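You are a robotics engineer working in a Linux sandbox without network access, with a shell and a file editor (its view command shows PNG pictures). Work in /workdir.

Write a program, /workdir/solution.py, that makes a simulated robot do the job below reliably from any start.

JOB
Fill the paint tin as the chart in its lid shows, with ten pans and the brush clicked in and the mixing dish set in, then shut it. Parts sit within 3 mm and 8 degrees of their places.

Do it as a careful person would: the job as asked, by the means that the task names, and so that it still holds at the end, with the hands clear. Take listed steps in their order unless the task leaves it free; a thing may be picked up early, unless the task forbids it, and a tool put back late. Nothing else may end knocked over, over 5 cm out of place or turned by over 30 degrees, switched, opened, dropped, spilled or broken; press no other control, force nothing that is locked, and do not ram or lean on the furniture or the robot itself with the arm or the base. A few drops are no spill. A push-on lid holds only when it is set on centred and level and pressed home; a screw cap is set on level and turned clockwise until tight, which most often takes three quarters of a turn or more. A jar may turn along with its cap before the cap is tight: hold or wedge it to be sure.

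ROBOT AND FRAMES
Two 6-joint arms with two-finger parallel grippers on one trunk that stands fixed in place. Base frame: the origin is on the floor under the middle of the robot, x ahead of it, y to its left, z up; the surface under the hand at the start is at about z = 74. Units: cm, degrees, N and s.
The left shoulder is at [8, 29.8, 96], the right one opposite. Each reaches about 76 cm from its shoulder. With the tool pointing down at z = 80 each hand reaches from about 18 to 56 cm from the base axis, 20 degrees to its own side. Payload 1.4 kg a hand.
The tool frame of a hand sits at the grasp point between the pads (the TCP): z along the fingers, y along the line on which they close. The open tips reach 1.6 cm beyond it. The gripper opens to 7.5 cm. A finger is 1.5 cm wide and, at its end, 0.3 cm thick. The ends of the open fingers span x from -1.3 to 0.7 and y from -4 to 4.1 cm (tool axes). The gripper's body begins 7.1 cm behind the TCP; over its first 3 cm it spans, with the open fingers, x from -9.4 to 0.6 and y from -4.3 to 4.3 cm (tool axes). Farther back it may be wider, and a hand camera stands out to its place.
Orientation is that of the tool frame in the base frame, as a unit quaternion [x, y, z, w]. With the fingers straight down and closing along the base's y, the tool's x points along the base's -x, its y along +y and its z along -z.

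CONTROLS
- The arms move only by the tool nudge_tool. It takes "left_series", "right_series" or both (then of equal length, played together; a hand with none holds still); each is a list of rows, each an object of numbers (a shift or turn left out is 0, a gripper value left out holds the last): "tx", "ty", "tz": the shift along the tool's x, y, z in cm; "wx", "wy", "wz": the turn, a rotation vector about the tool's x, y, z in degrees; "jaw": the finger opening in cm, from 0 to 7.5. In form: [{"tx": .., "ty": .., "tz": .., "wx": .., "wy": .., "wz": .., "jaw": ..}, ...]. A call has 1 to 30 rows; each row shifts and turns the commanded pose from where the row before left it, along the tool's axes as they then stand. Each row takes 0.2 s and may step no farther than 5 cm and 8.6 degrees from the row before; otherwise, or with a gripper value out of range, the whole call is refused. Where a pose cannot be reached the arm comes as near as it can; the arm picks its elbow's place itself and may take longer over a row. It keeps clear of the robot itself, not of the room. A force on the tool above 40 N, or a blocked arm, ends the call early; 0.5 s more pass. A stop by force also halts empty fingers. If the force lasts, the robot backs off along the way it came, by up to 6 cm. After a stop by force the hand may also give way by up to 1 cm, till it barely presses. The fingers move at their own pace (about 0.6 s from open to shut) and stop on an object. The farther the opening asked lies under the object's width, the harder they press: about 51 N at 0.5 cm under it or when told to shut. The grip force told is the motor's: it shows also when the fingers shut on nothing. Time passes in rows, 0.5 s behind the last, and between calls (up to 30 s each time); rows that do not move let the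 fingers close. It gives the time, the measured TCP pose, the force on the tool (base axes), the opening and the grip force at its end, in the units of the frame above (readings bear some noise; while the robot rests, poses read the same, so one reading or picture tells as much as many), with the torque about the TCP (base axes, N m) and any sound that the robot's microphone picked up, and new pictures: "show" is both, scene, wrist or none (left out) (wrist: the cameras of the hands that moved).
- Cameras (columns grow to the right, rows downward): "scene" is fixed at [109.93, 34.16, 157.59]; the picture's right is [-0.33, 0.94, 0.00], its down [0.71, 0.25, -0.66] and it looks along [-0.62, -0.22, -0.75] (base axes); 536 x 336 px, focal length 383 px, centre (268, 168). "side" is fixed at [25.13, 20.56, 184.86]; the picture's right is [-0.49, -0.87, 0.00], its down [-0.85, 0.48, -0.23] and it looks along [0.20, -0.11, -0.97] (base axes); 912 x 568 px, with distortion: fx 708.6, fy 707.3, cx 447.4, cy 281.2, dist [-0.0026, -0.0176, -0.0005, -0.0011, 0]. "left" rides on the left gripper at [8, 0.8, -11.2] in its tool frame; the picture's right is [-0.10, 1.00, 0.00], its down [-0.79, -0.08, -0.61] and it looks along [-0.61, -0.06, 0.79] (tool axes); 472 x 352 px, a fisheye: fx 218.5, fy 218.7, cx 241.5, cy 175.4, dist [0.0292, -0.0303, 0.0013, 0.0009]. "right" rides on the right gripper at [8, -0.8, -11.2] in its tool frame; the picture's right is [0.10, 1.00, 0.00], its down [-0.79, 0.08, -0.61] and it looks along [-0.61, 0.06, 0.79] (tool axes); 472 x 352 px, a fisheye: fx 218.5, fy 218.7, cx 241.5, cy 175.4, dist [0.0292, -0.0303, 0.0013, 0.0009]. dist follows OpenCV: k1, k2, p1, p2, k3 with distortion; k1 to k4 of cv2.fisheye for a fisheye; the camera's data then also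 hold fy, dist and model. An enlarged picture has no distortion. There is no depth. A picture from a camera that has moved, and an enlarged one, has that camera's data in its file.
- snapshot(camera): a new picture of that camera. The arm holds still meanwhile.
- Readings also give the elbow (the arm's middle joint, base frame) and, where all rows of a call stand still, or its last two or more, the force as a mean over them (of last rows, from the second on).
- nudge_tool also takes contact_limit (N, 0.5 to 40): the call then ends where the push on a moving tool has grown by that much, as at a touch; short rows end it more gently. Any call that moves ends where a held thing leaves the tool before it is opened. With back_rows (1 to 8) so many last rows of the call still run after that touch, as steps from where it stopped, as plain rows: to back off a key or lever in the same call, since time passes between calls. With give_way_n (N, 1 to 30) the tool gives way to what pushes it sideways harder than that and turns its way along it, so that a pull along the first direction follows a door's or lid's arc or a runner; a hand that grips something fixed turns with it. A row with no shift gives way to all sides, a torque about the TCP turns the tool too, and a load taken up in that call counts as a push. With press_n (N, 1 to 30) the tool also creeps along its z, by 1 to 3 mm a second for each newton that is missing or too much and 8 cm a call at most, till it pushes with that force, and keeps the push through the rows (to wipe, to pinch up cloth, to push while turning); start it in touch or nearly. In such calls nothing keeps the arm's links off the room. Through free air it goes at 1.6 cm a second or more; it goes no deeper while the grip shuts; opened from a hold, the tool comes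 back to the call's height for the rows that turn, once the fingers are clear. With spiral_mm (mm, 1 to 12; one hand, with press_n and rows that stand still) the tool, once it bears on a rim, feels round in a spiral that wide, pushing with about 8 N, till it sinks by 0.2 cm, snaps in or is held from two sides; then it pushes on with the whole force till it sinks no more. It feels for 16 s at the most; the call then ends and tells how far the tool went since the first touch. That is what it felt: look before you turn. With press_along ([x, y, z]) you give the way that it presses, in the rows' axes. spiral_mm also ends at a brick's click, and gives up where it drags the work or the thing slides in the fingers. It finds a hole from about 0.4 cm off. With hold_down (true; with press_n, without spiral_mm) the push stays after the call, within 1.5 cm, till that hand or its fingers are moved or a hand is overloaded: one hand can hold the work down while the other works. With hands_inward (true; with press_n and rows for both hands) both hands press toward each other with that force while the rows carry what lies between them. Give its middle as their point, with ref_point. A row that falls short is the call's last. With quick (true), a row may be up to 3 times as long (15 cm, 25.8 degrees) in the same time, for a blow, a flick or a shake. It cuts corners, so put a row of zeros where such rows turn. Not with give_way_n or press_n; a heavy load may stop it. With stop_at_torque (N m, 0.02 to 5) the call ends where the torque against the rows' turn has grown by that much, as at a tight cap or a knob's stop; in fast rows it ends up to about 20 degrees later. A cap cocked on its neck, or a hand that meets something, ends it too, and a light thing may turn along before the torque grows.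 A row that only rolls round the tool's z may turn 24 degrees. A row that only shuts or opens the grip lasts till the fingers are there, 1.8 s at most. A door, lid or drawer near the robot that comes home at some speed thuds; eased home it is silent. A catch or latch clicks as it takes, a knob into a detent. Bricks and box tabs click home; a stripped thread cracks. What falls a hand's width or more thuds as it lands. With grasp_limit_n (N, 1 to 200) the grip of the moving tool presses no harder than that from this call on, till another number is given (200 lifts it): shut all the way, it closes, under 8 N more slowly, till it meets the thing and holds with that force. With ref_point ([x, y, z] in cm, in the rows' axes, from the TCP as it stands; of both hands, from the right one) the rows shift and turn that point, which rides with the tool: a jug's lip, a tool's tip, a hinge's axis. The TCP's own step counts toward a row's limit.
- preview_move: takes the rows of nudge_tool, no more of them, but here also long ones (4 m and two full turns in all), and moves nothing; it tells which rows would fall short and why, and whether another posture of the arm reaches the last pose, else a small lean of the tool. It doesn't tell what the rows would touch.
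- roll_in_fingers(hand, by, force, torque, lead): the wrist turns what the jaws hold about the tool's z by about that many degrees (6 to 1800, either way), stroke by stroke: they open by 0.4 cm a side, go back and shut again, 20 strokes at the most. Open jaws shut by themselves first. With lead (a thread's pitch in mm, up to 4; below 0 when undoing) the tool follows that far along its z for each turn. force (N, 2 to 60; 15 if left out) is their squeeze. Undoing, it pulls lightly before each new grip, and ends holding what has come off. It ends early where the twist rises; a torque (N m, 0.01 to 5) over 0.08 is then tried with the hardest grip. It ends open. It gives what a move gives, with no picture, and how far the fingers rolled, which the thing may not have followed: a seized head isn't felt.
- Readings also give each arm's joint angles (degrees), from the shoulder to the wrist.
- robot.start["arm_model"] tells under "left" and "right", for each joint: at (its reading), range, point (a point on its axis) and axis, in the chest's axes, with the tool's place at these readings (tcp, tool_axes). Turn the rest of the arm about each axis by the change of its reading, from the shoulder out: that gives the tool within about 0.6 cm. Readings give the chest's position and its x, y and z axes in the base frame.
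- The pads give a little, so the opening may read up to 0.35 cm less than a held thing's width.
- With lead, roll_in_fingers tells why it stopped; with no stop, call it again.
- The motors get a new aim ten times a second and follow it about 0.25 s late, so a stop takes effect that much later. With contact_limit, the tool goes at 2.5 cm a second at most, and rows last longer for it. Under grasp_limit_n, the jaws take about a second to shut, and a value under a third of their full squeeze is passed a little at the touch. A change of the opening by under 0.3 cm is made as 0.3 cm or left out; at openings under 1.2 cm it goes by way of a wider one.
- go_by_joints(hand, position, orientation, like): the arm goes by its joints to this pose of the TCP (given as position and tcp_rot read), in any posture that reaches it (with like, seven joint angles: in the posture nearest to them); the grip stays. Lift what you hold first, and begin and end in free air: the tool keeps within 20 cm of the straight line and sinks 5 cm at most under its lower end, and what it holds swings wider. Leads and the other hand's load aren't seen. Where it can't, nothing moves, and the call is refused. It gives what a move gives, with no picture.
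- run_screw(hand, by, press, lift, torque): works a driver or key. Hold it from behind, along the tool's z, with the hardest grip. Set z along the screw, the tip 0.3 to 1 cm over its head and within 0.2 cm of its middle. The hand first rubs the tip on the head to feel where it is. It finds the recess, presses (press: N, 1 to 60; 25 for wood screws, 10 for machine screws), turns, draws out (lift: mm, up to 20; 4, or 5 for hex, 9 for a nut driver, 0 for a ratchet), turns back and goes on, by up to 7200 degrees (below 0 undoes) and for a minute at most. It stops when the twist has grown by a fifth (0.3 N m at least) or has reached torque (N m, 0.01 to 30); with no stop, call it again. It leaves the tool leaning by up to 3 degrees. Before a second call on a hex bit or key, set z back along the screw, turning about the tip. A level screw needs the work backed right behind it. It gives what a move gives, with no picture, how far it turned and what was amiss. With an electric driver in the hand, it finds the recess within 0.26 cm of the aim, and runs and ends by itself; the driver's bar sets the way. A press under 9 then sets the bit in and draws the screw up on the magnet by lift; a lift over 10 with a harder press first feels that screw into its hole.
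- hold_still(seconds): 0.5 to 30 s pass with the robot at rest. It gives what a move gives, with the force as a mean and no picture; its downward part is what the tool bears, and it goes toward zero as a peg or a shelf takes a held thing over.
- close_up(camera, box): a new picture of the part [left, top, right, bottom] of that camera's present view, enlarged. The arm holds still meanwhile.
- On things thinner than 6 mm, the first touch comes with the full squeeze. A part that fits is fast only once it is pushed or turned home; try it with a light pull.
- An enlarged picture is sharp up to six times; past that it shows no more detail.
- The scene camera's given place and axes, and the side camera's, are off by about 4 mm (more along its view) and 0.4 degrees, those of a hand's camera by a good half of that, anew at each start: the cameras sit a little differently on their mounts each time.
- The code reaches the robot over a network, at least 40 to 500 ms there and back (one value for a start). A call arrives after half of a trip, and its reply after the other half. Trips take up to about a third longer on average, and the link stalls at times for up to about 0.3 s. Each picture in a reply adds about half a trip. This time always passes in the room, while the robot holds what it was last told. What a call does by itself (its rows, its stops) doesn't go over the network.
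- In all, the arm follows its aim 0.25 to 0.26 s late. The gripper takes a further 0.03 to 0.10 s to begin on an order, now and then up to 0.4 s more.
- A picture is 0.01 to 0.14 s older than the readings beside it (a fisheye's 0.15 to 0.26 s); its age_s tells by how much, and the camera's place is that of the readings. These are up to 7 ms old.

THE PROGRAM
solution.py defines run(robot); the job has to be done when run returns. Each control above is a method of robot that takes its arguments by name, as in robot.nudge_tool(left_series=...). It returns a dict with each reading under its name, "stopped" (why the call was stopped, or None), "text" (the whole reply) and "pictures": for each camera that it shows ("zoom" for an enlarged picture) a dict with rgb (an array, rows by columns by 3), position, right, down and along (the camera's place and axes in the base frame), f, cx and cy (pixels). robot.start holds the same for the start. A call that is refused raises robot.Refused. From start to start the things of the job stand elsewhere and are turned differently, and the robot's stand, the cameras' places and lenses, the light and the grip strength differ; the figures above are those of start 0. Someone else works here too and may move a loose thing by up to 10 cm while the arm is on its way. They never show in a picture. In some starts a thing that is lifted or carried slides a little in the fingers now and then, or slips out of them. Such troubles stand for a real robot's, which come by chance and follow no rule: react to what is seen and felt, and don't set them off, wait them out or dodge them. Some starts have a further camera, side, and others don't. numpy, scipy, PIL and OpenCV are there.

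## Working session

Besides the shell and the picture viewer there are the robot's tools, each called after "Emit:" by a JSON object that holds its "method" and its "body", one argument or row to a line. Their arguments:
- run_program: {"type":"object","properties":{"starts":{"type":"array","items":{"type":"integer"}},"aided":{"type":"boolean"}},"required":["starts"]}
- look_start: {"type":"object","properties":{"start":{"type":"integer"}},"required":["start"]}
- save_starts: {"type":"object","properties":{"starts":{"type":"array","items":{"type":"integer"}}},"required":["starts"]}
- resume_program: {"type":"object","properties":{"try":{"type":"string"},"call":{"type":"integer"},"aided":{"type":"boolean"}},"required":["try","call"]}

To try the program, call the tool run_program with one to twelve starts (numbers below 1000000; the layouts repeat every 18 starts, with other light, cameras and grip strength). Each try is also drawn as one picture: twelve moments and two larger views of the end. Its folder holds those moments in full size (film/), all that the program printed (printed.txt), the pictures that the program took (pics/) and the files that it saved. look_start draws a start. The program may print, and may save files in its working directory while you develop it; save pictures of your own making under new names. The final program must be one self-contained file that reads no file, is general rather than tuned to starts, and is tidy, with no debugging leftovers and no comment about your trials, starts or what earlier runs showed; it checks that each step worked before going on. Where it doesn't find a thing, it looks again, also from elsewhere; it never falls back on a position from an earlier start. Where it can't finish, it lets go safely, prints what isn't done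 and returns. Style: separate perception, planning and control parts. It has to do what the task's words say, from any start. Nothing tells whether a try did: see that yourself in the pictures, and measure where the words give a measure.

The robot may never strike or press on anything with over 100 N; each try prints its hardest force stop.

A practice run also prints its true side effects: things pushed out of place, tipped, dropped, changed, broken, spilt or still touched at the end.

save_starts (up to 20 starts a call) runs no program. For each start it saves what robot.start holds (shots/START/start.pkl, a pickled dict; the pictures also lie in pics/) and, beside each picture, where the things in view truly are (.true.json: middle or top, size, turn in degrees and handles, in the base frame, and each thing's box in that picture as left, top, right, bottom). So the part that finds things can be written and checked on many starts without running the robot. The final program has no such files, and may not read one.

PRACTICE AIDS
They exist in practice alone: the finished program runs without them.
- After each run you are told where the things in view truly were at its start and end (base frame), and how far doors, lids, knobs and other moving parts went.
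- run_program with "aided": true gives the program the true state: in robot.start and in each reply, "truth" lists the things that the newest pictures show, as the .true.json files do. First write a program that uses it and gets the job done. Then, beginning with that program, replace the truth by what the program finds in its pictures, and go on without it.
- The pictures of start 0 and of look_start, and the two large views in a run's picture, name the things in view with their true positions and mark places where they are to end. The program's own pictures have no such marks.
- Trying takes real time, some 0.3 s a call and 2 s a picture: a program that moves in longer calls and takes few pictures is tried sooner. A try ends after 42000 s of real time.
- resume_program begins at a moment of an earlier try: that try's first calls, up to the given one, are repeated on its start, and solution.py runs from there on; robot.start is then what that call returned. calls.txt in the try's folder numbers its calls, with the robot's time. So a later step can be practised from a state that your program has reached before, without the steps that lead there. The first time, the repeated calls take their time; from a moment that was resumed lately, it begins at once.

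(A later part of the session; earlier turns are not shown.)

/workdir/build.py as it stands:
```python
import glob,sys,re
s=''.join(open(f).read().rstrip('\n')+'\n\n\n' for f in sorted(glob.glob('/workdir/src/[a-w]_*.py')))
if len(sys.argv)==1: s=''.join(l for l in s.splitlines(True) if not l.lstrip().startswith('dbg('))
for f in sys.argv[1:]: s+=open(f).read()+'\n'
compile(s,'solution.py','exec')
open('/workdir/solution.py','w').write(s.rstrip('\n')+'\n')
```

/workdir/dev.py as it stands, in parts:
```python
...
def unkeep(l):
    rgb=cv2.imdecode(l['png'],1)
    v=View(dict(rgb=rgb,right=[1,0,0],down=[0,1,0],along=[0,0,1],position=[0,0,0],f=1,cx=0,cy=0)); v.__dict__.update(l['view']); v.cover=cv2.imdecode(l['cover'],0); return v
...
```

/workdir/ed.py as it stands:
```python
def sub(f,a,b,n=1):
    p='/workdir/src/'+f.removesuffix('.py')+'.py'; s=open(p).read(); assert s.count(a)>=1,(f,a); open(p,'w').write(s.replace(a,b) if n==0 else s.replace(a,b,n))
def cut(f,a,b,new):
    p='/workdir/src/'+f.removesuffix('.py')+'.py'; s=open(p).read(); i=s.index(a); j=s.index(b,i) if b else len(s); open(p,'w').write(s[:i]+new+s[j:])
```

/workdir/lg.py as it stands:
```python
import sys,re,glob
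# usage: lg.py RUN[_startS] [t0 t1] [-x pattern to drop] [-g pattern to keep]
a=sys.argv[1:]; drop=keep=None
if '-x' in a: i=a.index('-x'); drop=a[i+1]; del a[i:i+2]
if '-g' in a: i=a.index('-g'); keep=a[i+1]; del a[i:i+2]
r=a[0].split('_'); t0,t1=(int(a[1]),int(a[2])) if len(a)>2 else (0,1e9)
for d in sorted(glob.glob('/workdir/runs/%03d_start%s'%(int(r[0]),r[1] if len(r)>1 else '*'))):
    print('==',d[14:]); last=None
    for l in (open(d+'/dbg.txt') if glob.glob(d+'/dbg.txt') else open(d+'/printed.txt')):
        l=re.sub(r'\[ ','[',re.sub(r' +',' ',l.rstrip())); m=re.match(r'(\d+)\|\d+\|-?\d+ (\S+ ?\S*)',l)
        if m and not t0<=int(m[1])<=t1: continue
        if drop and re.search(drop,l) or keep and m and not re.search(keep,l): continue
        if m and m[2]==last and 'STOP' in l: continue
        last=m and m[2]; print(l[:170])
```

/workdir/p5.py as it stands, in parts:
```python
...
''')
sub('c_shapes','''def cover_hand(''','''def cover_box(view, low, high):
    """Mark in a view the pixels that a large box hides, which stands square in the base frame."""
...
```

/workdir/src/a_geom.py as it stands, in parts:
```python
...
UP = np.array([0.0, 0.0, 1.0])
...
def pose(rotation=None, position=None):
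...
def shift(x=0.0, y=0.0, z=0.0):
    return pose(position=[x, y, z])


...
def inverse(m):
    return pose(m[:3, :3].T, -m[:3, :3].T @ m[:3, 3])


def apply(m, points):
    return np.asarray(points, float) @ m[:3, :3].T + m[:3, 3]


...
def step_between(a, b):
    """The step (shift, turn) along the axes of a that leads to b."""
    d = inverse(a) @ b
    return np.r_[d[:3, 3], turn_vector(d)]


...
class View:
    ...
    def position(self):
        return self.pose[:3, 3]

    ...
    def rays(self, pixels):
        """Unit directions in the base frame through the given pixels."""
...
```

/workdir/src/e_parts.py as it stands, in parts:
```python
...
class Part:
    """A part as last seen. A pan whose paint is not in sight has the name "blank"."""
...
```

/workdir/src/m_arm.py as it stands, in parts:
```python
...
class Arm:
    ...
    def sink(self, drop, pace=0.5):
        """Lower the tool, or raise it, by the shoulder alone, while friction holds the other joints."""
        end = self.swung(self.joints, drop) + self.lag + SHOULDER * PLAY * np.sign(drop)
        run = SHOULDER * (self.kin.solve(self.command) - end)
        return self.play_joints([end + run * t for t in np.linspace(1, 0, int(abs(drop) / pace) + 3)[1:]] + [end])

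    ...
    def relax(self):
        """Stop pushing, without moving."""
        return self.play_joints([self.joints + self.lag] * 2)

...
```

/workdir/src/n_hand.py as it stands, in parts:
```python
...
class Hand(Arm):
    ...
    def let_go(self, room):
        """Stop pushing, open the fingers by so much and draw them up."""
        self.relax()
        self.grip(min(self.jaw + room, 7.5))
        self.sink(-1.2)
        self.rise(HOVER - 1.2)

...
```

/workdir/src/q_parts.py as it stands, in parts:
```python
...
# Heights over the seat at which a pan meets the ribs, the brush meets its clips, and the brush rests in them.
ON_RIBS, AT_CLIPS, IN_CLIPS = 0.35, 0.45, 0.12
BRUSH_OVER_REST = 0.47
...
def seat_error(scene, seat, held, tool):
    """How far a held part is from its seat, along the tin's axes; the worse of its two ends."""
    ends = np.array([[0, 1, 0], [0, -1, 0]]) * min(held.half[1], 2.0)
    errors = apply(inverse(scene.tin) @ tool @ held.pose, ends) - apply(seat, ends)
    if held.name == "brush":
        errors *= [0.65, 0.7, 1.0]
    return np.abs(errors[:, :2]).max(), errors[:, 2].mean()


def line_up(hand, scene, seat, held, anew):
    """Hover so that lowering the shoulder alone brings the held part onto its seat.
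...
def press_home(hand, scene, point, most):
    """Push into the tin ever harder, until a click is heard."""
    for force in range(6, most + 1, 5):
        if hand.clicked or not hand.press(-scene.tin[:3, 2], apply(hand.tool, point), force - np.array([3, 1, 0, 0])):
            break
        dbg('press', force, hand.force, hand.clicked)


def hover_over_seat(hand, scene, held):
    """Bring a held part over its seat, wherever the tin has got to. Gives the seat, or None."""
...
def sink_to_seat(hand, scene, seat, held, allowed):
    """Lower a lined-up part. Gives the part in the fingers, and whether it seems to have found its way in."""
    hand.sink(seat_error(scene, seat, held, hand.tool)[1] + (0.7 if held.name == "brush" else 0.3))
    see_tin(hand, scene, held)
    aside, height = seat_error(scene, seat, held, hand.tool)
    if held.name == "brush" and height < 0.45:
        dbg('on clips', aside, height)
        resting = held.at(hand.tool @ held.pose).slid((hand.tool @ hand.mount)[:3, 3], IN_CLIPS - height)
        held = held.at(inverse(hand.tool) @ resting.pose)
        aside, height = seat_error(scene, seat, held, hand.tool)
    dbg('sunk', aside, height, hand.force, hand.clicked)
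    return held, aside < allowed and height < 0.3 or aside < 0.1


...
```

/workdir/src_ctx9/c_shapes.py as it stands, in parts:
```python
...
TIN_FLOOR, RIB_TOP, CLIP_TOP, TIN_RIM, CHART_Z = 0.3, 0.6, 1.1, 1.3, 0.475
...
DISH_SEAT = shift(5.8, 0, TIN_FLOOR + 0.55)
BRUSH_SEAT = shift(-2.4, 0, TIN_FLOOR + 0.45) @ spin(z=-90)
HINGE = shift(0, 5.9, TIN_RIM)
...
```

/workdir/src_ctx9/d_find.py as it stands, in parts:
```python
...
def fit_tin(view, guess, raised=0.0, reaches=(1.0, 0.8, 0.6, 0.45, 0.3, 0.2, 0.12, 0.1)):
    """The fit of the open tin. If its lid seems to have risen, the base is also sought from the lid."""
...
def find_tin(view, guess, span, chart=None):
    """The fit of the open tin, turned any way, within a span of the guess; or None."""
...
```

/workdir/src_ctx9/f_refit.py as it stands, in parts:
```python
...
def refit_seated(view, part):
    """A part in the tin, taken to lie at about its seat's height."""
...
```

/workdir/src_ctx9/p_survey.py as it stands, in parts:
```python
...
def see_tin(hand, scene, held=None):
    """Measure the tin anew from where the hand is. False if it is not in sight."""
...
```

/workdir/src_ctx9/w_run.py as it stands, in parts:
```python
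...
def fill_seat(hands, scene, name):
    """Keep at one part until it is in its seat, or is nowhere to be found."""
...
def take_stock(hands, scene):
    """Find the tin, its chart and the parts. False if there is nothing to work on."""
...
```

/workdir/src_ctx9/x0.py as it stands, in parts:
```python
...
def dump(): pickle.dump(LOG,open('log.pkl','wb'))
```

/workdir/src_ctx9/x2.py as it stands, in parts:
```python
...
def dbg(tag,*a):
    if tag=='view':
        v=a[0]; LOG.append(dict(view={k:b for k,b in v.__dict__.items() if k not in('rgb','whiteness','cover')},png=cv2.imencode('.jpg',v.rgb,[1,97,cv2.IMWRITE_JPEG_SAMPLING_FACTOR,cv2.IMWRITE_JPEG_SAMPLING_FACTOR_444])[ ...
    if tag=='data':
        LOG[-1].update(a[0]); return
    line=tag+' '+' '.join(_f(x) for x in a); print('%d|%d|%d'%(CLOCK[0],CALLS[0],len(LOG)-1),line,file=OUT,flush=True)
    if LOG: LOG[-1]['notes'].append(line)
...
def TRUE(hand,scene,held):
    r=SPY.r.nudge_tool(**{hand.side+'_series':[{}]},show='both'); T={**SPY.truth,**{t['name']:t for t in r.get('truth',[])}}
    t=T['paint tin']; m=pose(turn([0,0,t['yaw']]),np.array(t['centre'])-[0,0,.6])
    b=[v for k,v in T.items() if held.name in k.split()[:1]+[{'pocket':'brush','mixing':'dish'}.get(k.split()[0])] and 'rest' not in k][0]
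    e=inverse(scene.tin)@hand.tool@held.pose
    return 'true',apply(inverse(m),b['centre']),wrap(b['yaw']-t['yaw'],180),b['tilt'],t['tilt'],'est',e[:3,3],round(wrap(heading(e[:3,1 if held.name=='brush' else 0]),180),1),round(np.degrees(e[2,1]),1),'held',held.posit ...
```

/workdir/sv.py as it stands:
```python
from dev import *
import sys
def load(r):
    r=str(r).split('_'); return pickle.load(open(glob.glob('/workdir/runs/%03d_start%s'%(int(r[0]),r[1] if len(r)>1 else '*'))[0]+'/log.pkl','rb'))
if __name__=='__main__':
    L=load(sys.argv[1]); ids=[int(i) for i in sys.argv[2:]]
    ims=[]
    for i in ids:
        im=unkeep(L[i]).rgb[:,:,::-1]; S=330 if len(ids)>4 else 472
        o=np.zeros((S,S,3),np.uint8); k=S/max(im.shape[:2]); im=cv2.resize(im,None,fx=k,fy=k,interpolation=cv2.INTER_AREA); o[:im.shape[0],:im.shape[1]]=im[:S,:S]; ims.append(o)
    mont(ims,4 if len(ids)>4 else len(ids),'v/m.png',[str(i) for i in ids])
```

```bash
cd /workdir && cat > t71.py <<'E'
from sv import *
import re
rows=[]
for d in sorted(glob.glob('runs/03[129]_*')+glob.glob('runs/04[05]*')):
    try: L=pickle.load(open(d+'/log.pkl','rb'))
    except Exception: continue
    for i,l in enumerate(L):
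        if any(n.startswith('seated brush (') for n in l['notes']):
            j=i
            while not any(n.startswith('see tin (') for n in L[j]['notes']): j-=1
            v=unkeep(L[j]); z=unkeep(l)
            ray=z.rays(np.array([z.size/2]))[0] if hasattr(z,'rays') else None
            c=z.position+ray*(75.6-z.position[2])/ray[2]
            f=find_tin(v,pose(position=[c[0],c[1]-5.9,74.8]),14.0)
            if f is None: print(d,i,'no tin'); continue
            f=fit_tin(v,f.pose,f.extra[0],(0.25,0.2,0.12,0.1))
            seat=f.pose@BRUSH_SEAT
            p=refit_seated(z,Part('brush',seat@shift(z=0.08)))
            if p is None: continue
            e=step_between(seat,p.pose); eye=apply(inverse(seat),z.position)
            done=[n for k in range(i,min(i+14,len(L))) for n in L[k]['notes'] if n.startswith(('DONE brush','poke','CHECK'))][:1]
            print(d[5:],i,'err',np.round(e[:4],2),'slope',np.round(eye[:2]/eye[2],2),done); rows.append([*e[:4],*(eye[:2]/eye[2]),float(bool(done) and done[0].startswith('poke'))])
    del L
R=np.array(rows); pickle.dump(R,open('brush.pkl','wb'))
C=R[R[:,6]==0]
for k in(0,1): print(k,np.polyfit(C[:,4+k],C[:,k],1),np.std(C[:,k]-np.polyval(np.polyfit(C[:,4+k],C[:,k],1),C[:,4+k])))
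E
grep -n "def " src/a_geom.py; timeout 570 python3 t71.py
```

```text
20:def pose(rotation=None, position=None):
29:def shift(x=0.0, y=0.0, z=0.0):
33:def turn(vector):
38:def spin(x=0.0, y=0.0, z=0.0):
42:def turn_vector(rotation):
46:def inverse(m):
50:def apply(m, points):
54:def carried(poses, points):
59:def moved(m, step):
64:def step_between(a, b):
70:def unit(v):
75:def length(v):
79:def wrap(angle, period=360.0):
83:def heading(v):
87:def levelled(m):
92:def angle_between(a, b):
99:    def __init__(self, picture):
113:    def position(self):
116:    def project(self, points):
136:    def rays(self, pixels):
153:    def scale_at(self, point):
160:    def in_channel(self, image):
166:    def uncovered(self):
172:    def onto_plane(self, pixels, plane):
179:    def shows(self, pixels, margin=2.0):
186:    def sample(image, pixels):
191:    def colours(self, pixels):
194:    def burnt(self, pixels):
198:    def covered(self, pixels):
202:    def in_sight(self, points):
207:    def plan_view(self, plane, x_range, y_range, cell):
031_start0 257 err [-0.   -0.03  0.08  1.6 ] slope [-0.03 -0.4 ] ['DONE brush True True']
031_start15 293 err [ 0.   -0.01  0.08  0.66] slope [-0.03 -0.6 ] ['DONE brush True True']
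031_start2 251 err [ 0.04  0.22  0.08 -1.36] slope [-0.08 -0.85] ['DONE brush True True']
032_start1 4800 err [-0.01 -0.05  0.08 -1.  ] slope [-0.04 -0.45] ['DONE brush True True']
032_start1 4805 err [ 0.03 -0.08  0.09  0.89] slope [-0.31 -0.09] ['CHECK ()']
032_start1 7145 err [ 0.02 -0.08  0.09  1.66] slope [-0.31 -0.08] ['CHECK ()']
032_start1 9496 err [ 0.03 -0.07  0.1  -0.38] slope [-0.31 -0.08] ['CHECK ()']
032_start3 246 err [-0.04  0.12  0.09  2.28] slope [-0.04 -0.34] ['DONE brush True True']
032_start3 251 err [-0.1   0.1   0.09 -1.73] slope [0.35 0.28] ['CHECK ()']
032_start4 337 err [ 0.03 -0.2   0.09 -2.24] slope [0.06 0.58] ['DONE brush True True']
032_start4 342 err [ 0.02 -0.13  0.08 -0.06] slope [0.24 0.57] ['CHECK ()']
032_start5 192 err [-0.02 -0.27  0.09 -2.36] slope [0.04 0.63] ['DONE brush True True']
032_start5 197 err [-0.02 -0.18  0.08 -0.04] slope [0.27 0.44] ['CHECK ()']
039_start1 524 err [0.   0.04 0.08 0.18] slope [-0.03 -0.57] ['DONE brush True True']
039_start1 529 err [ 0.03 -0.08  0.1   0.2 ] slope [-0.32 -0.08] ['CHECK ()']
039_start8 324 err [ 0.11 -0.23  0.09 -1.76] slope [0.08 0.75] ['DONE brush True True']
039_start8 329 err [ 0.09 -0.15  0.09 -0.47] slope [-0.43  0.35] ['CHECK ()']
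040_start10 228 err [0.05 0.04 0.08 1.28] slope [-0.06 -0.5 ] ['DONE brush True True']
040_start10 233 err [ 0.15 -0.07  0.08 -0.73] slope [-0.56  0.31] ['CHECK ()']
040_start11 244 err [0.02 0.06 0.08 1.39] slope [-0.04 -0.42] ['poke 0.25']
040_start11 253 err [-0.11 -0.07  0.07  1.74] slope [ 0.23 -0.24] ['CHECK ()']
040_start6 199 err [-0.01 -0.01  0.09  1.74] slope [-0.03 -0.45] ['DONE brush True True']
040_start6 204 err [ 0.06 -0.04  0.07  1.58] slope [-0.4  -0.28] ['CHECK ()']
040_start7 1610 err [ 0.1  -0.08  0.09  1.02] slope [0.07 0.63] ['DONE brush True True']
040_start7 1614 err [ 0.21 -0.22  0.08  0.11] slope [-0.57  0.36] ['CHECK (brown)']
040_start7 3084 err [ 0.15 -0.15  0.08  0.52] slope [-0.59  0.39] ['CHECK (brown)']
040_start7 3129 err [ 0.15 -0.14  0.08  0.38] slope [-0.58  0.38] ['CHECK (brown orange)']
040_start9 505 err [ 0.05 -0.34  0.09  0.15] slope [0.14 1.  ] ['poke 0.10']
040_start9 514 err [ 0.12 -0.14  0.09 -0.67] slope [-0.61  0.39] ['CHECK ()']
045_start12 2195 err [ 0.    0.78  0.08 -0.26] slope [0.08 0.97] ['DONE brush False False']
045_start12 2210 err [ 0.09 -0.13  0.09  1.61] slope [0.04 0.57] ['DONE brush True True']
045_start12 2215 err [ 0.08 -0.1   0.08  0.28] slope [-0.51  0.37] ['CHECK ()']
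045_start12 3712 err [ 0.09 -0.11  0.08 -0.03] slope [-0.53  0.41] ['CHECK ()']
045_start12 3945 err [ 0.1  -0.12  0.08 -0.09] slope [-0.53  0.4 ] ['CHECK ()']
045_start7 439 err [ 0.08 -0.33  0.08  1.28] slope [0.09 0.65] ['poke 0.12']
045_start7 471 err [0.04 0.16 0.09 0.81] slope [0.07 0.74] ['poke 0.32']
045_start7 494 err [ 0.1  -0.28  0.09  1.08] slope [0.09 0.66] ['poke 0.17']
045_start7 516 err [ 0.08 -0.09  0.09  0.78] slope [0.06 0.62] ['DONE brush True True']
045_start7 521 err [ 0.11 -0.12  0.08  0.22] slope [-0.55  0.38] ['CHECK ()']
0 [-0.175  0.018] 0.04714877101989019
1 [-0.058 -0.046] 0.17452212060600406
```

```bash
cd /workdir
python3 - <<'E'
from ed import *
sub('c_shapes','shift(-2.4, 0, TIN_FLOOR + 0.45)','shift(-2.4, 0, TIN_FLOOR + 0.68)')
sub('q_parts','0.35, 0.45, 0.12','0.35, 0.25, 0.12')
sub('q_parts','held.name == "brush" and height < 0.45','held.name == "brush" and height < 0.4')
E
cat > e.py <<'E'
def seat_part(hand,scene,held):
    seat0=hover_over_seat(hand,scene,held); hand.clicked=False
    sign=1 if scene.tin[1,3]*1000%2<1 else -1
    sign=SIGN[len(hand.robot.start['truth'])*0+int(round([t for t in hand.robot.start['truth'] if t['name']=='paint tin'][0]['yaw']))%2]
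    for d in (0.45,0.35,0.27,0.2,0.12,0.0,-0.1):
        seat=shift(x=sign*d)@seat0
        held,ok=line_up(hand,scene,seat,held,False)
        if held is None or not ok: dbg('NOT LINED UP'); continue
        held,entered=sink_to_seat(hand,scene,seat,held,0.3)
        dbg('AT',sign*d,entered,*TRUE(hand,scene,held))
        if entered:
            press_home(hand,scene,held.position,26); hand.relax(); see_tin(hand,scene,held)
            dbg('AFTER',hand.clicked,*TRUE(hand,scene,held))
        if hand.clicked: break
        hand.relax(); hand.sink(-1.6)
    hand.let_go(0.45)
    dbg('END',*TRUE(hand,scene,held))
    return True
SIGN=(1,-1)
def do_job(hands,scene):
    take_stock(hands,scene); fill_seat(hands,scene,'brush'); return ['experiment']
E
python3 build.py e.py src/x2.py
```

```text
(no output)
```

Emit:
{"method": "run_program", "body": {
  "starts": [7,12,3,0],
  "aided": true
}}

```text
start 7: the program ran to its end; ended at 254 s after 178 calls; force stops 0; side effects: none; picture: runs/048_start7/film.png
truly, at the start (base frame, cm): paint tin middle [44.6, 6.8, 75.4], turned 87.0 degrees; mixing dish middle [47.6, 36.9, 75.3], turned 76.0 degrees; yellow paint pan middle [55.2, 45.5, 75.3], turned 109.0 degrees; orange paint pan middle [56.2, 6.8, 75.3], turned 87.0 degrees; red paint pan middle [68.0, 29.8, 75.3], turned 138.0 degrees; pink paint pan middle [47.1, -16.5, 75.3], turned 165.0 degrees; purple paint pan middle [61.2, 13.1, 75.3], turned -87.0 degrees; blue paint pan middle [43.6, -9.8, 75.3], turned -171.0 degrees; teal paint pan middle [55.1, -10.5, 75.3], turned -89.0 degrees; green paint pan middle [55.0, 22.4, 75.3], turned -167.0 degrees; brown paint pan middle [58.3, -6.4, 75.3], turned 35.0 degrees; black paint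 pan middle [40.2, 39.1, 74.9], turned 6.0 degrees; pocket brush middle [64.2, 40.2, 75.8], turned -90.0 degrees; paint tin lid middle [32.8, 7.4, 75.4], turned to 180.0 degrees (shut 0.0, open 180.0); grey paint pan middle [56.1, 28.3, 75.3], turned -80.0 degrees; white paint pan middle [48.6, -24.8, 75.3], turned -91.0 degrees
truly, at the end (base frame, cm): paint tin middle [44.6, 6.8, 75.4], turned 87.0 degrees; mixing dish middle [47.6, 36.9, 75.3], turned 76.0 degrees; yellow paint pan middle [55.2, 45.5, 75.3], turned 109.0 degrees; orange paint pan middle [56.2, 6.8, 75.3], turned 87.0 degrees; red paint pan middle [68.0, 29.8, 75.3], turned 138.0 degrees; pink paint pan middle [47.1, -16.5, 75.3], turned 165.0 degrees; purple paint pan middle [61.2, 13.1, 75.3], turned -87.0 degrees; blue paint pan middle [43.6, -9.8, 75.3], turned -171.0 degrees; teal paint pan middle [55.1, -10.5, 75.3], turned -89.0 degrees; green paint pan middle [55.0, 22.4, 75.3], turned -167.0 degrees; brown paint pan middle [58.3, -6.4, 75.3], turned 35.0 degrees; black paint pan middle [40.2, 39.1, 74.9], turned 4.0 degrees; pocket brush middle [44.5, 4.3, 75.8], turned 87.0 degrees; white paint pan middle [48.6, -24.8, 75.3], turned -91.0 degrees; grey paint pan middle [56.1, 28.3, 75.3], turned -80.0 degrees
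truly, parts that move: paint tin lid turns from 0 (shut) to 180 (open) degrees: 180 at the start, 180 to 180 on the way, 180 at the end
Not done: experiment.

start 12: the program ran to its end; ended at 319 s after 233 calls; force stops 0; side effects: none; picture: runs/048_start12/film.png
truly, at the start (base frame, cm): paint tin middle [44.2, 9.9, 75.4], turned 94.0 degrees; mixing dish middle [54.0, 27.9, 75.3], turned -92.0 degrees; yellow paint pan middle [38.4, 37.8, 74.9], turned 147.0 degrees; orange paint pan middle [58.0, -8.5, 75.3], turned 102.0 degrees; red paint pan middle [55.5, 45.5, 75.3], turned -122.0 degrees; pink paint pan middle [52.0, -7.9, 75.3], turned 104.0 degrees; purple paint pan middle [49.3, 50.1, 75.3], turned -152.0 degrees; blue paint pan middle [42.2, -4.8, 75.3], turned 29.0 degrees; teal paint pan middle [62.4, -24.3, 75.3], turned 129.0 degrees; green paint pan middle [44.2, 30.5, 75.3], turned 67.0 degrees; brown paint pan middle [66.9, -7.1, 75.3], turned 31.0 degrees; black paint pan middle [46.9, 25.7, 75.3], turned 26.0 degrees; pocket brush middle [62.9, 44.7, 75.8], turned -89.0 degrees; paint tin lid middle [32.4, 9.1, 75.4], turned to 180.0 degrees (shut 0.0, open 180.0); grey paint pan middle [55.0, 32.7, 75.3], turned -79.0 degrees; white paint pan middle [48.0, -20.4, 75.3], turned -91.0 degrees
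truly, at the end (base frame, cm): paint tin middle [44.2, 9.9, 75.4], turned 94.0 degrees; mixing dish middle [54.0, 27.9, 75.3], turned -92.0 degrees; yellow paint pan middle [38.3, 37.8, 74.9], turned 148.0 degrees; orange paint pan middle [58.0, -8.6, 75.3], turned 102.0 degrees; red paint pan middle [55.5, 45.5, 75.3], turned -122.0 degrees; pink paint pan middle [52.0, -7.9, 75.3], turned 104.0 degrees; purple paint pan middle [49.3, 50.1, 75.3], turned -152.0 degrees; blue paint pan middle [42.2, -4.8, 75.3], turned 29.0 degrees; teal paint pan middle [62.4, -24.3, 75.3], turned 129.0 degrees; green paint pan middle [44.2, 30.5, 75.3], turned 67.0 degrees; brown paint pan middle [66.9, -7.2, 75.3], turned 31.0 degrees; black paint pan middle [46.9, 25.7, 75.3], turned 26.0 degrees; pocket brush middle [44.4, 7.0, 75.8], turned 94.0 degrees; grey paint pan middle [55.0, 32.7, 75.3], turned -79.0 degrees; white paint pan middle [48.0, -20.5, 75.3], turned -91.0 degrees; paint tin lid middle [32.4, 9.1, 75.4], turned to 180.0 degrees (shut 0.0, open 180.0)
truly, parts that move: paint tin lid turns from 0 (shut) to 180 (open) degrees: 180 at the start, 180 to 180 on the way, 180 at the end
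Not done: experiment.

start 3: the program ran to its end; ended at 352 s after 286 calls; force stops 0; side effects: none; picture: runs/048_start3/film.png
truly, at the start (base frame, cm): paint tin middle [41.1, 19.2, 75.4], turned -133.0 degrees; mixing dish middle [57.8, 46.3, 75.3], turned -148.0 degrees; yellow paint pan middle [48.9, 52.1, 75.3], turned -2.0 degrees; orange paint pan middle [53.2, -21.2, 75.3], turned -132.0 degrees; red paint pan middle [62.5, 21.8, 75.3], turned -78.0 degrees; pink paint pan middle [40.7, -8.1, 75.2], turned 141.0 degrees; purple paint pan middle [62.0, 27.3, 75.3], turned -163.0 degrees; blue paint pan middle [46.0, -4.0, 75.3], turned 126.0 degrees; teal paint pan middle [61.8, -19.7, 75.3], turned -134.0 degrees; green paint pan middle [50.8, 42.5, 75.3], turned 55.0 degrees; brown paint pan middle [62.0, -9.6, 75.3], turned 105.0 degrees; black paint pan middle [45.0, 45.8, 75.3], turned 76.0 degrees; pocket brush middle [64.2, 50.2, 75.8], turned -90.0 degrees; grey paint pan middle [56.1, 38.3, 75.3], turned -80.0 degrees; white paint pan middle [48.6, -14.8, 75.3], turned -91.0 degrees; paint tin lid middle [49.8, 11.2, 75.4], turned to 180.0 degrees (shut 0.0, open 180.0)
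truly, at the end (base frame, cm): paint tin middle [41.1, 19.2, 75.4], turned -133.0 degrees; mixing dish middle [57.8, 46.3, 75.3], turned -148.0 degrees; yellow paint pan middle [48.9, 52.1, 75.3], turned -2.0 degrees; orange paint pan middle [53.2, -21.2, 75.3], turned -132.0 degrees; red paint pan middle [62.5, 21.8, 75.3], turned -78.0 degrees; pink paint pan middle [40.6, -8.1, 75.1], turned 144.0 degrees; purple paint pan middle [62.0, 27.3, 75.3], turned -163.0 degrees; blue paint pan middle [46.0, -4.0, 75.3], turned 126.0 degrees; teal paint pan middle [61.8, -19.7, 75.3], turned -134.0 degrees; green paint pan middle [50.8, 42.5, 75.3], turned 55.0 degrees; brown paint pan middle [62.0, -9.6, 75.3], turned 105.0 degrees; black paint pan middle [45.0, 45.8, 75.3], turned 76.0 degrees; pocket brush middle [43.8, 20.1, 75.9], turned -132.0 degrees; grey paint pan middle [56.1, 38.3, 75.3], turned -80.0 degrees
truly, parts that move: paint tin lid turns from 0 (shut) to 180 (open) degrees: 180 at the start, 180 to 180 on the way, 180 at the end
Not done: experiment.

start 0: the program ran to its end; ended at 271 s after 206 calls; force stops 0; side effects: none; picture: runs/048_start0/film.png
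truly, at the start (base frame, cm): paint tin middle [43.9, 14.4, 75.4], turned 58.0 degrees; mixing dish middle [66.7, 15.8, 75.3], turned 33.0 degrees; yellow paint pan middle [64.1, 32.8, 75.3], turned -132.0 degrees; orange paint pan middle [58.9, -4.4, 75.3], turned -87.0 degrees; red paint pan middle [46.6, 38.3, 75.3], turned 85.0 degrees; pink paint pan middle [42.0, -15.2, 75.3], turned -122.0 degrees; purple paint pan middle [51.5, 34.2, 75.3], turned 50.0 degrees; blue paint pan middle [49.7, -8.4, 75.3], turned 43.0 degrees; teal paint pan middle [53.6, -26.2, 75.3], turned 0.0 degrees; green paint pan middle [69.0, 25.7, 75.3], turned -161.0 degrees; brown paint pan middle [66.6, 1.7, 75.3], turned -122.0 degrees; black paint pan middle [50.1, 48.4, 75.3], turned 55.0 degrees; pocket brush middle [64.2, 45.2, 75.8], turned -90.0 degrees; paint tin lid middle [33.9, 20.7, 75.4], turned to 180.0 degrees (shut 0.0, open 180.0); white paint pan middle [48.6, -19.8, 75.3], turned -91.0 degrees; grey paint pan middle [56.1, 33.3, 75.3], turned -80.0 degrees
truly, at the end (base frame, cm): paint tin middle [43.9, 14.4, 75.4], turned 58.0 degrees; mixing dish middle [66.7, 15.8, 75.3], turned 33.0 degrees; yellow paint pan middle [64.1, 32.8, 75.3], turned -132.0 degrees; orange paint pan middle [58.9, -4.4, 75.3], turned -87.0 degrees; red paint pan middle [46.6, 38.3, 75.3], turned 85.0 degrees; pink paint pan middle [42.0, -15.2, 75.3], turned -122.0 degrees; purple paint pan middle [51.5, 34.2, 75.3], turned 50.0 degrees; blue paint pan middle [49.7, -8.4, 75.3], turned 43.0 degrees; teal paint pan middle [53.6, -26.2, 75.3], turned 0.0 degrees; green paint pan middle [69.0, 25.7, 75.3], turned -161.0 degrees; brown paint pan middle [66.6, 1.7, 75.3], turned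 -122.0 degrees; black paint pan middle [50.1, 48.4, 75.3], turned 55.0 degrees; pocket brush middle [43.5, 11.9, 76.2], turned 47.0 degrees; paint tin lid middle [33.9, 20.7, 75.4], turned to 180.0 degrees (shut 0.0, open 180.0); grey paint pan middle [56.1, 33.3, 75.3], turned -80.0 degrees; white paint pan middle [48.6, -19.8, 75.3], turned -91.0 degrees
truly, parts that move: paint tin lid turns from 0 (shut) to 180 (open) degrees: 180 at the start, 180 to 180 on the way, 180 at the end
Not done: experiment.
```

```bash
cd /workdir && for s in 7 12 3 0; do python3 lg.py 48_$s -g 'plan|AT|AFTER|END|sunk|on clips|True$|NOT|STOP|rise|fingers' | cut -c1-190; done
```

```text
== 048_start7
11|8|1 fingers 0.83 [-0.26 0.02 0.21]
17|14|3 fingers 0.89 [0.28 -0.03 0.14]
96|75|40 plan 6.19 11 -16 0.90 True
117|88|43 rise -0.15
146|104|49 on clips 0.05 0.18
146|104|49 sunk 0.03 0.12 [-5.7 3.8 4.3] False
146|104|49 AT -0.45 True true [-3.01 0.04 1.2 ] 0.00 19 0 est [-2.82 -0.04 1.1 ] 0.10 0.60 held [0.77 0. 1.36]
157|111|50 AFTER False true [-3. -0.06 1. ] 0.00 0 0 est [-2.84 -0.11 0.86] 0.00 0.70 held [0.77 0. 1.36]
172|121|55 on clips 0.07 0.22
172|121|55 sunk 0.01 0.12 [-4.4 3.7 6. ] False
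172|121|55 AT -0.35 True true [-2.91 0.05 1.1 ] 0.00 2 0 est [-2.74 0.01 1.1 ] 0.00 1.20 held [0.79 0.01 1.15]
184|128|56 AFTER False true [-2.91 0.05 1. ] 0.00 0 0 est [-2.74 0.01 1.01] 0.00 1.40 held [0.79 0.01 1.15]
199|138|61 on clips 0.03 0.09
199|138|61 sunk 0.05 0.12 [-2.5 1.9 4. ] False
199|138|61 AT -0.27 True true [-2.81 0.05 1.1 ] 0.00 2 0 est [-2.6 0. 1.1] 0.00 0.60 held [0.77 0.01 1.12]
210|145|62 AFTER False true [-2.81 0.05 1. ] 0.00 0 0 est [-2.6 -0.01 1. ] 0.00 0.70 held [0.77 0.01 1.12]
227|156|67 on clips 0.03 -0.00
227|156|67 sunk 0.12 0.12 [-5. 3.4 4.3] False
227|156|67 AT -0.20 True true [-2.71 0.06 1. ] 0.00 0 0 est [-2.42 -0.01 1.1 ] 0.20 0.10 held [0.76 0.02 1. ]
232|158|67 press 11 [-5.1 2.9 13.4] True
234|160|68 AFTER True true [-2.6 -0.04 1. ] 0.00 0 0 est [-2.37 -0.06 1.04] 0.10 0.50 held [0.76 0.02 1. ]
242|164|68 END true [-2.5 -0.03 1. ] 0.00 0 0 est [-2.29 -0.03 4.97] -0.10 0.50 held [0.76 0.02 1. ]
242|166|70 DONE brush True True
== 048_start12
9|8|1 fingers 0.82 [-0.04 -0.01 -0.02]
15|14|3 fingers 0.92 [0.14 0.03 -0.11]
73|64|33 plan 3.69 25 -12 0.90 True
94|77|36 rise -0.04
125|94|42 on clips 0.06 0.11
125|94|42 sunk 0.07 0.12 [-3.4 1.9 4.6] False
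125|94|42 AT 0.45 True true [-2.2 0.05 1. ] 0.00 1 0 est [-1.84 -0.06 1.1 ] -0.00 0.40 held [1.11 0. 0.94]
136|101|43 AFTER False true [-2.2 0.05 1.1 ] 0.00 1 0 est [-1.8 -0.06 0.74] -0.10 1.30 held [1.11 0. 0.94]
157|115|50 on clips 0.05 0.02
157|115|50 sunk 0.14 0.12 [-5.5 2.6 5.2] False
157|115|50 AT 0.35 True true [-2.1 0.05 1. ] 0.00 1 0 est [-1.83 -0.02 1.1 ] 0.20 0.20 held [0.9 -0. 0.62]
168|122|51 AFTER False true [-2.1 0.05 1.1 ] 0.00 1 0 est [-1.83 -0.04 1.11] 0.20 0.90 held [0.9 -0. 0.62]
183|132|56 on clips 0.02 0.12
183|132|56 sunk 0.02 0.12 [-5.3 4. 4.5] False
183|132|56 AT 0.27 True true [-2.4 0.07 1. ] 0.00 0 0 est [-2.11 -0.02 1.1 ] -0.10 0.40 held [0.9 -0. 0.63]
194|139|57 AFTER False true [-2.4 0.07 1.1 ] 0.00 1 0 est [-2.11 -0.03 1.11] -0.10 1.00 held [0.9 -0. 0.63]
209|149|62 on clips 0.02 0.12
209|149|62 sunk 0.02 0.12 [-4.6 2.1 4.8] False
209|149|62 AT 0.20 True true [-2.5 0.07 1. ] 0.00 0 0 est [-2.21 -0.02 1.1 ] 0.10 0.30 held [0.89 0. 0.63]
220|156|63 AFTER False true [-2.5 0.07 1.1 ] 0.00 0 0 est [-2.21 -0.03 1.1 ] 0.10 0.80 held [0.89 0. 0.63]
235|166|68 on clips 0.06 0.11
235|166|68 sunk 0.07 0.12 [-5.4 3.8 5.5] False
235|166|68 AT 0.12 True true [-2.5 0.07 1. ] 0.00 1 0 est [-2.18 -0.02 1.1 ] 0.10 0.10 held [0.9 0. 0.62]
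246|173|69 AFTER False true [-2.5 0.07 1.1 ] 0.00 1 0 est [-2.18 -0.03 1.11] 0.10 0.70 held [0.9 0. 0.62]
260|183|74 on clips 0.05 0.12
260|183|74 sunk 0.05 0.12 [-5.1 2.7 4.5] False
260|183|74 AT 0.00 True true [-2.6 0.08 1. ] 0.00 1 0 est [-2.32 -0.03 1.1 ] -0.10 0.30 held [0.89 0. 0.62]
271|190|75 AFTER False true [-2.6 0.08 1.1 ] 0.00 1 0 est [-2.32 -0.04 1.1 ] -0.10 0.70 held [0.89 0. 0.62]
286|200|80 on clips 0.07 0.12
286|200|80 sunk 0.07 0.12 [-3. 2.1 4.4] False
286|200|80 AT -0.10 True true [-2.7 0.09 1.1 ] 0.00 1 0 est [-2.4 -0.04 1.1 ] 0.30 0.10 held [0.89 0. 0.62]
297|207|81 AFTER False true [-2.7 0.09 1.1 ] 0.00 0 0 est [-2.39 -0.05 1.1 ] 0.30 0.30 held [0.89 0. 0.62]
308|213|81 END true [-2.91 0. 1. ] 0.00 0 0 est [-2.71 -0.81 6.41] 0.30 -0.80 held [0.89 0. 0.62]
308|215|83 DONE brush True True
== 048_start3
9|8|1 fingers 0.74 [0.09 -0.17 0.22]
15|14|3 fingers 0.86 [0.14 0.17 -0.22]
139|123|82 plan 6.20 -10 20 0.90 True
157|135|85 rise 0.06
174|149|91 on clips 0.04 0.01
174|149|91 sunk 0.02 0.12 [-4.5 0.4 6.1] False
174|149|91 AT -0.45 True true [-2.76 0.03 1.1 ] 0.00 20 0 est [-2.85 -0.01 1.1 ] -0.40 -0.40 held [-0.96 -0. 1.09]
184|156|92 AFTER False true [-2.69 -0.05 1.1 ] 0.00 3 0 est [-2.73 -0.03 0.79] -0.40 0.00 held [-0.96 -0. 1.09]
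202|168|97 on clips 0.05 -0.17
202|168|97 sunk 0.08 0.13 [-3.3 0.7 3.8] False
202|168|97 AT -0.35 True true [-2.69 -0.05 1.1 ] 0.00 2 0 est [-2.87 -0.05 1.11] -0.10 1.70 held [-0.86 0.01 0.81]
212|175|98 AFTER False true [-2.69 -0.05 1.1 ] 0.00 1 0 est [-2.83 -0.04 1.04] -0.20 1.70 held [-0.86 0.01 0.81]
225|185|103 on clips 0.07 0.05
225|185|103 sunk 0.05 0.12 [-3.3 1.5 5.3] False
225|185|103 AT -0.27 True true [-2.55 -0.05 1.1 ] 0.00 0 0 est [-2.59 -0.04 1.1 ] -0.30 -2.20 held [-0.93 0. 0.73]
235|192|104 AFTER False true [-2.48 0.02 1.1 ] 0.00 1 0 est [-2.56 -0.02 1.12] -0.30 -2.20 held [-0.93 0. 0.73]
248|202|109 on clips 0.08 0.14
248|202|109 sunk 0.09 0.12 [-5.3 -0.3 5.6] False
248|202|109 AT -0.20 True true [-2.48 0.02 1.1 ] 1.00 1 0 est [-2.47 -0.04 1.1 ] -0.10 0.00 held [-0.96 -0.01 0.74]
258|209|110 AFTER False true [-2.41 -0.06 1.1 ] 1.00 1 0 est [-2.43 -0.03 1.12] -0.30 0.30 held [-0.96 -0.01 0.74]
267|216|113 on clips 0.10 0.12
267|216|113 sunk 0.10 0.12 [-3.9 2. 6.3] False
267|216|113 AT -0.12 True true [-2.33 0.01 1.1 ] 1.00 1 0 est [-2.36 -0.04 1.1 ] -0.10 -1.60 held [-0.95 -0.01 0.75]
277|223|114 AFTER False true [-2.33 0.01 1.1 ] 1.00 1 0 est [-2.33 -0.02 1.12] -0.20 -1.30 held [-0.95 -0.01 0.75]
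301|239|121 on clips 0.06 0.13
301|239|121 sunk 0.06 0.12 [-4.8 0.4 6. ] False
301|239|121 AT -0.00 True true [-2.27 -0.06 1.1 ] 0.00 1 0 est [-2.31 -0.06 1.1 ] -0.60 -0.80 held [-0.95 -0.01 0.75]
311|246|122 AFTER False true [-2.27 -0.06 1.1 ] 0.00 1 0 est [-2.28 -0.05 1.11] -0.60 -0.50 held [-0.95 -0.01 0.75]
320|253|125 on clips 0.04 0.12
320|253|125 sunk 0.05 0.12 [-3.7 0.3 5.5] False
320|253|125 AT 0.10 True true [-2.19 0.01 1.1 ] 1.00 1 0 est [-2.23 -0.05 1.1 ] -0.00 -0.10 held [-0.96 -0.01 0.76]
330|260|126 AFTER False true [-2.19 0.01 1.1 ] 1.00 1 0 est [-2.19 -0.04 1.11] -0.10 0.00 held [-0.96 -0.01 0.76]
340|266|126 END true [-2.5 1.36 1.1 ] 1.00 108 0 est [-2.47 1.28 7.59] -0.10 -1.50 held [-0.96 -0.01 0.76]
340|268|128 DONE brush False True
== 048_start0
9|8|1 fingers 0.80 [-0.35 0.17 0.25]
15|14|3 fingers 0.86 [-0.24 -0.08 0.08]
45|43|22 plan 4.46 -10 16 0.90 True
66|56|25 rise 0.09
94|74|33 on clips 0.04 -0.15
94|74|33 sunk 0.12 0.12 [-3.8 1.1 3.9] False
94|74|33 AT 0.45 True true [-2.02 0.03 1.1 ] -1.00 16 0 est [-2.14 0.03 1.1 ] -0.20 -0.10 held [-1.1 -0.01 1.24]
105|81|34 AFTER False true [-2.11 -0.02 1. ] 0.00 0 0 est [-2.16 -0.06 0.64] -0.10 -0.70 held [-1.1 -0.01 1.24]
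120|92|39 on clips 0.05 -0.27
120|92|39 sunk 0.15 0.12 [-4.7 1.4 4. ] False
120|92|39 AT 0.35 True true [-2.16 0.06 1.1 ] -1.00 4 0 est [-2.29 0.04 1.1 ] -0.40 -0.40 held [-1.02 -0.01 0.87]
131|99|40 AFTER False true [-2.25 0.01 1.1 ] -1.00 1 0 est [-2.3 0.01 0.98] -0.30 -0.90 held [-1.02 -0.01 0.87]
141|106|43 on clips 0.04 -0.00
141|106|43 sunk 0.07 0.12 [-4.1 2.2 5.2] False
141|106|43 AT 0.27 True true [-2.16 0.06 1.1 ] -1.00 1 0 est [-2.24 0.04 1.1 ] -0.20 0.20 held [-1.02 -0.01 0.75]
152|113|44 AFTER False true [-2.16 0.06 1.1 ] -1.00 0 0 est [-2.2 0.03 1.1 ] -0.20 0.00 held [-1.02 -0.01 0.75]
163|120|47 on clips 0.03 0.11
163|120|47 sunk 0.03 0.12 [-3.9 0.8 4.7] False
163|120|47 AT 0.20 True true [-2.16 0.06 1.1 ] 0.00 1 0 est [-2.21 0.04 1.1 ] -0.10 -1.60 held [-1.05 -0.01 0.73]
173|127|48 AFTER False true [-2.16 0.06 1.1 ] 0.00 1 0 est [-2.16 0.03 1.1 ] -0.00 -2.10 held [-1.05 -0.01 0.73]
192|139|53 on clips 0.02 -0.17
192|139|53 sunk 0.08 0.12 [-3.3 -0.2 3.2] False
192|139|53 AT 0.12 True true [-2.3 0.1 1.1] -1.00 2 0 est [-2.4 0.04 1.1 ] -0.10 -0.10 held [-0.99 -0. 0.77]
202|146|54 AFTER False true [-2.3 0.1 1.1] -1.00 1 0 est [-2.4 0.02 1.06] -0.10 -0.50 held [-0.99 -0. 0.77]
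216|156|59 on clips 0.03 0.10
216|156|59 sunk 0.03 0.12 [-4.2 1.2 4.5] False
216|156|59 AT 0.00 True true [-2.44 0.13 1.1 ] 0.00 1 0 est [-2.45 0.04 1.1 ] 0.10 -0.40 held [-1.05 -0.01 0.73]
227|163|60 AFTER False true [-2.38 0.04 1.1 ] 0.00 0 0 est [-2.4 0.03 1.09] 0.20 -0.80 held [-1.05 -0.01 0.73]
243|174|65 on clips 0.07 0.13
243|174|65 sunk 0.06 0.12 [-4.1 1.6 4.4] False
243|174|65 AT -0.10 True true [-2.66 0.11 1.1 ] 0.00 1 0 est [-2.6 0.04 1.1 ] 0.00 -0.50 held [-1.06 -0.01 0.73]
254|181|66 AFTER False true [-2.52 0.07 1.1 ] 0.00 1 0 est [-2.56 0.03 1.09] 0.10 -0.80 held [-1.06 -0.01 0.73]
264|187|66 END true [-2.33 -0.99 1.4 ] -11.00 35 0 est [-2.3 -1.18 7.25] 0.10 0.60 held [-1.06 -0.01 0.73]
264|189|68 DONE brush False True
```

```bash
cd /workdir
python3 - <<'E'
from ed import *
sub('c_shapes','shift(-2.4, 0, TIN_FLOOR + 0.68)','shift(-2.45, 0, TIN_FLOOR + 0.6)')
sub('q_parts','0.35, 0.25, 0.12','0.35, 0.3, 0.05')
sub('q_parts','held.name == "brush" and height < 0.4','held.name == "brush" and height < 0.48')
sub('q_parts','[0.65, 0.7, 1.0]','[0.9, 0.7, 1.0]')
E
grep -n "failures" src/*.py; python3 lg.py 45_7 1051 1510 -x 'see tin|held|line up|aim|closing|spot' | cut -c1-200 | head -90
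```

```text
src/g_scene.py:13:        self.failures, self.lost_at, self.searches = [], {}, collections.Counter()
src/i_grasp.py:93:    for failed in scene.failures:
src/j_lid.py:44:    for failed in scene.failures:
src/q_parts.py:23:            scene.failures.append(planned)
src/q_parts.py:33:            scene.failures.append(planned)
src/q_parts.py:354:        scene.failures.append(part.pose @ grasp.tool)
src/r_lid.py:134:                scene.failures.append(scene.tin @ swing.poses[0])
== 045_start7
1051|664|245 seated brown (1.00 [-0.03 -0.03 0.09 -0.29 0.04 -0.98])
1051|664|245 DONE brown True True
1051|664|245 SEARCH black 0
1109|725|296 SEARCH black 1
1130|728|297 hover yellow ((blank 0.77)) None
1165|770|333 SEARCH black 2
1219|804|353 PART black 0 blank [33.47 19.93 75.51]
1231|807|354 hover blank () None
1235|812|357 PART black 1 blank [33.49 -2.8 75.06]
1250|818|358 hover blank ((blue 0.59)) None
1255|823|361 PART black 2 blank [49.29 -22.91 74.64]
1261|826|362 hover blank ((white 1.00)) [-2.11 -1.08 -1.02 -4.53 175.17 -3.76]
1261|826|362 plan 7.42 4 0.00 3.00 False
1265|829|363 hover white ((white 0.99)) [-0.13 0.06 -0.23 -0.75 4.33 -0.27]
1265|829|363 plan 7.10 4 0.00 3.00 False
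1265|829|363 PART black 3 blank [54.25 29.87 75.11]
1277|834|364 hover blank ((grey 1.00)) [-1.99 1.2 0.02 173.82 1.6 3.1 ]
1277|834|364 plan 7.48 4 0.00 3.00 False
1281|837|365 hover grey ((grey 0.91)) [0.31 -0.21 0.28 -0.51 -2.73 0.32]
1281|837|365 plan 7.07 4 0.00 3.00 False
1281|837|365 SEARCH black 3
1287|847|373 PART black 4 black [38.96 38.84 74.29]
1300|850|374 hover black ((dish 1.00) (black 0.98)) [0.72 -0.15 -0.63 -1.48 -0.04 0.76]
1300|850|374 plan 0.04 4 0.00 3.00 True
1304|852|375 take (0.75 8.15 [-0.28 -0.12 -0.96 0.6 1.1 0.29])
1307|854|376 take (0.65 0.72 [0.18 -0.04 0.01 -0.07 0.97 -0.07])
1309|855|376 gripped 2.86 57.10
1332|869|382 sunk 0.16 0.19 [-4.5 3.1 3.8] False
1336|873|384 pull 1.10 1.05
1365|890|391 sunk 0.13 0.12 [-5.2 2.6 3.1] False
1367|891|391 press 6 [-4.1 3.1 7.2] False
1369|892|391 press 11 [-3.9 1.8 11.9] False
1371|893|391 press 16 [-2.7 2.1 18.3] False
1372|894|391 press 21 [-3.1 2.8 22.8] False
1374|895|391 press 26 [-1.4 2. 28.1] False
1380|901|393 seated black (0.73 [0.14 0.11 0.08 3.05 -3.06 3.54])
1388|906|395 poke 0.19
1394|909|395 press 6 [5.4 -2.9 9.6] False
1396|910|395 press 11 [-3.8 1.7 11.5] False
1397|911|395 press 16 [-3.9 2.3 17.3] False
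1399|912|395 press 21 [-1.5 0.6 22.9] False
1401|913|395 press 26 [-1. 0.3 28.5] False
1403|914|395 STOP nudge_tool stopped in row 4 (left hand): the arm was blocked (hand on something o () [28. 68. 0. 45. 70. 90. -4.] (4.30 -3.60 3.20)
1411|921|397 poke 0.43
1414|923|398 poke 0.08
1420|926|398 press 6 [-4.1 2.2 7.3] False
1422|927|398 press 11 [1.4 -0.3 13.5] False
1424|928|398 press 16 [-0.4 -0.7 17.6] False
1425|929|398 press 21 [-1.7 0.5 22.7] False
1427|930|398 press 26 [-0.7 0.8 27.7] False
1429|931|398 STOP nudge_tool stopped in row 4 (left hand): the arm was blocked (hand on something o () [29. 67. 0. 46. 69. 90. -18.] (4.80 -3.00 3.80)
1432|933|398 DONE black True False
1432|933|398 PART black 5 black [46.73 8.9 76.14]
1435|936|399 hover black ((black 0.78) (brown 0.76) (green 0.65)) [0.13 0.48 -0.04 -0.89 -11.33 179.25]
1435|937|400 plan 1.53 11 0.00 3.00 True
1440|939|401 take (0.75 10.30 [-0.33 -0.14 -1.2 -1.06 0.04 0.4 ])
1443|941|402 take (0.68 0.46 [0.08 -0.11 0.04 0.02 0.08 0.11])
1445|942|402 gripped 2.91 56.90
1447|945|404 pull 0.79 0.76
1470|960|410 sunk 0.02 -0.00 [-3.6 2.4 4.2] False
1472|961|410 press 6 [-4.9 2.1 7.5] False
1473|962|410 press 11 [-1.6 1.5 13.3] False
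1475|963|410 press 16 [-2.7 -0.3 17.3] False
1477|964|410 press 21 [-3.3 1.2 23.4] False
1478|965|410 press 26 [-0.3 0.3 27.4] False
1485|971|412 seated black (1.00 [0.03 -0.03 0.09 0.15 -1.53 1.69])
1492|976|414 poke 0.24
1498|979|414 press 6 [4.6 -3.5 9.8] False
1500|980|414 press 11 [-2.5 2.2 13.2] False
1501|981|414 press 16 [-2.4 2.3 17.8] False
1503|982|414 heard: snap
1503|982|414 press 21 [-3. 0.2 24. ] True
1506|984|414 DONE black True True
1506|984|414 PART dish 0 dish [46.71 37.03 74.62]
1510|987|415 hover dish ((dish 0.88)) [-0.26 -0.67 0.63 0.99 -3.61 -0.29]
1510|987|415 plan 0.08 4 0.00 3.00 True
```

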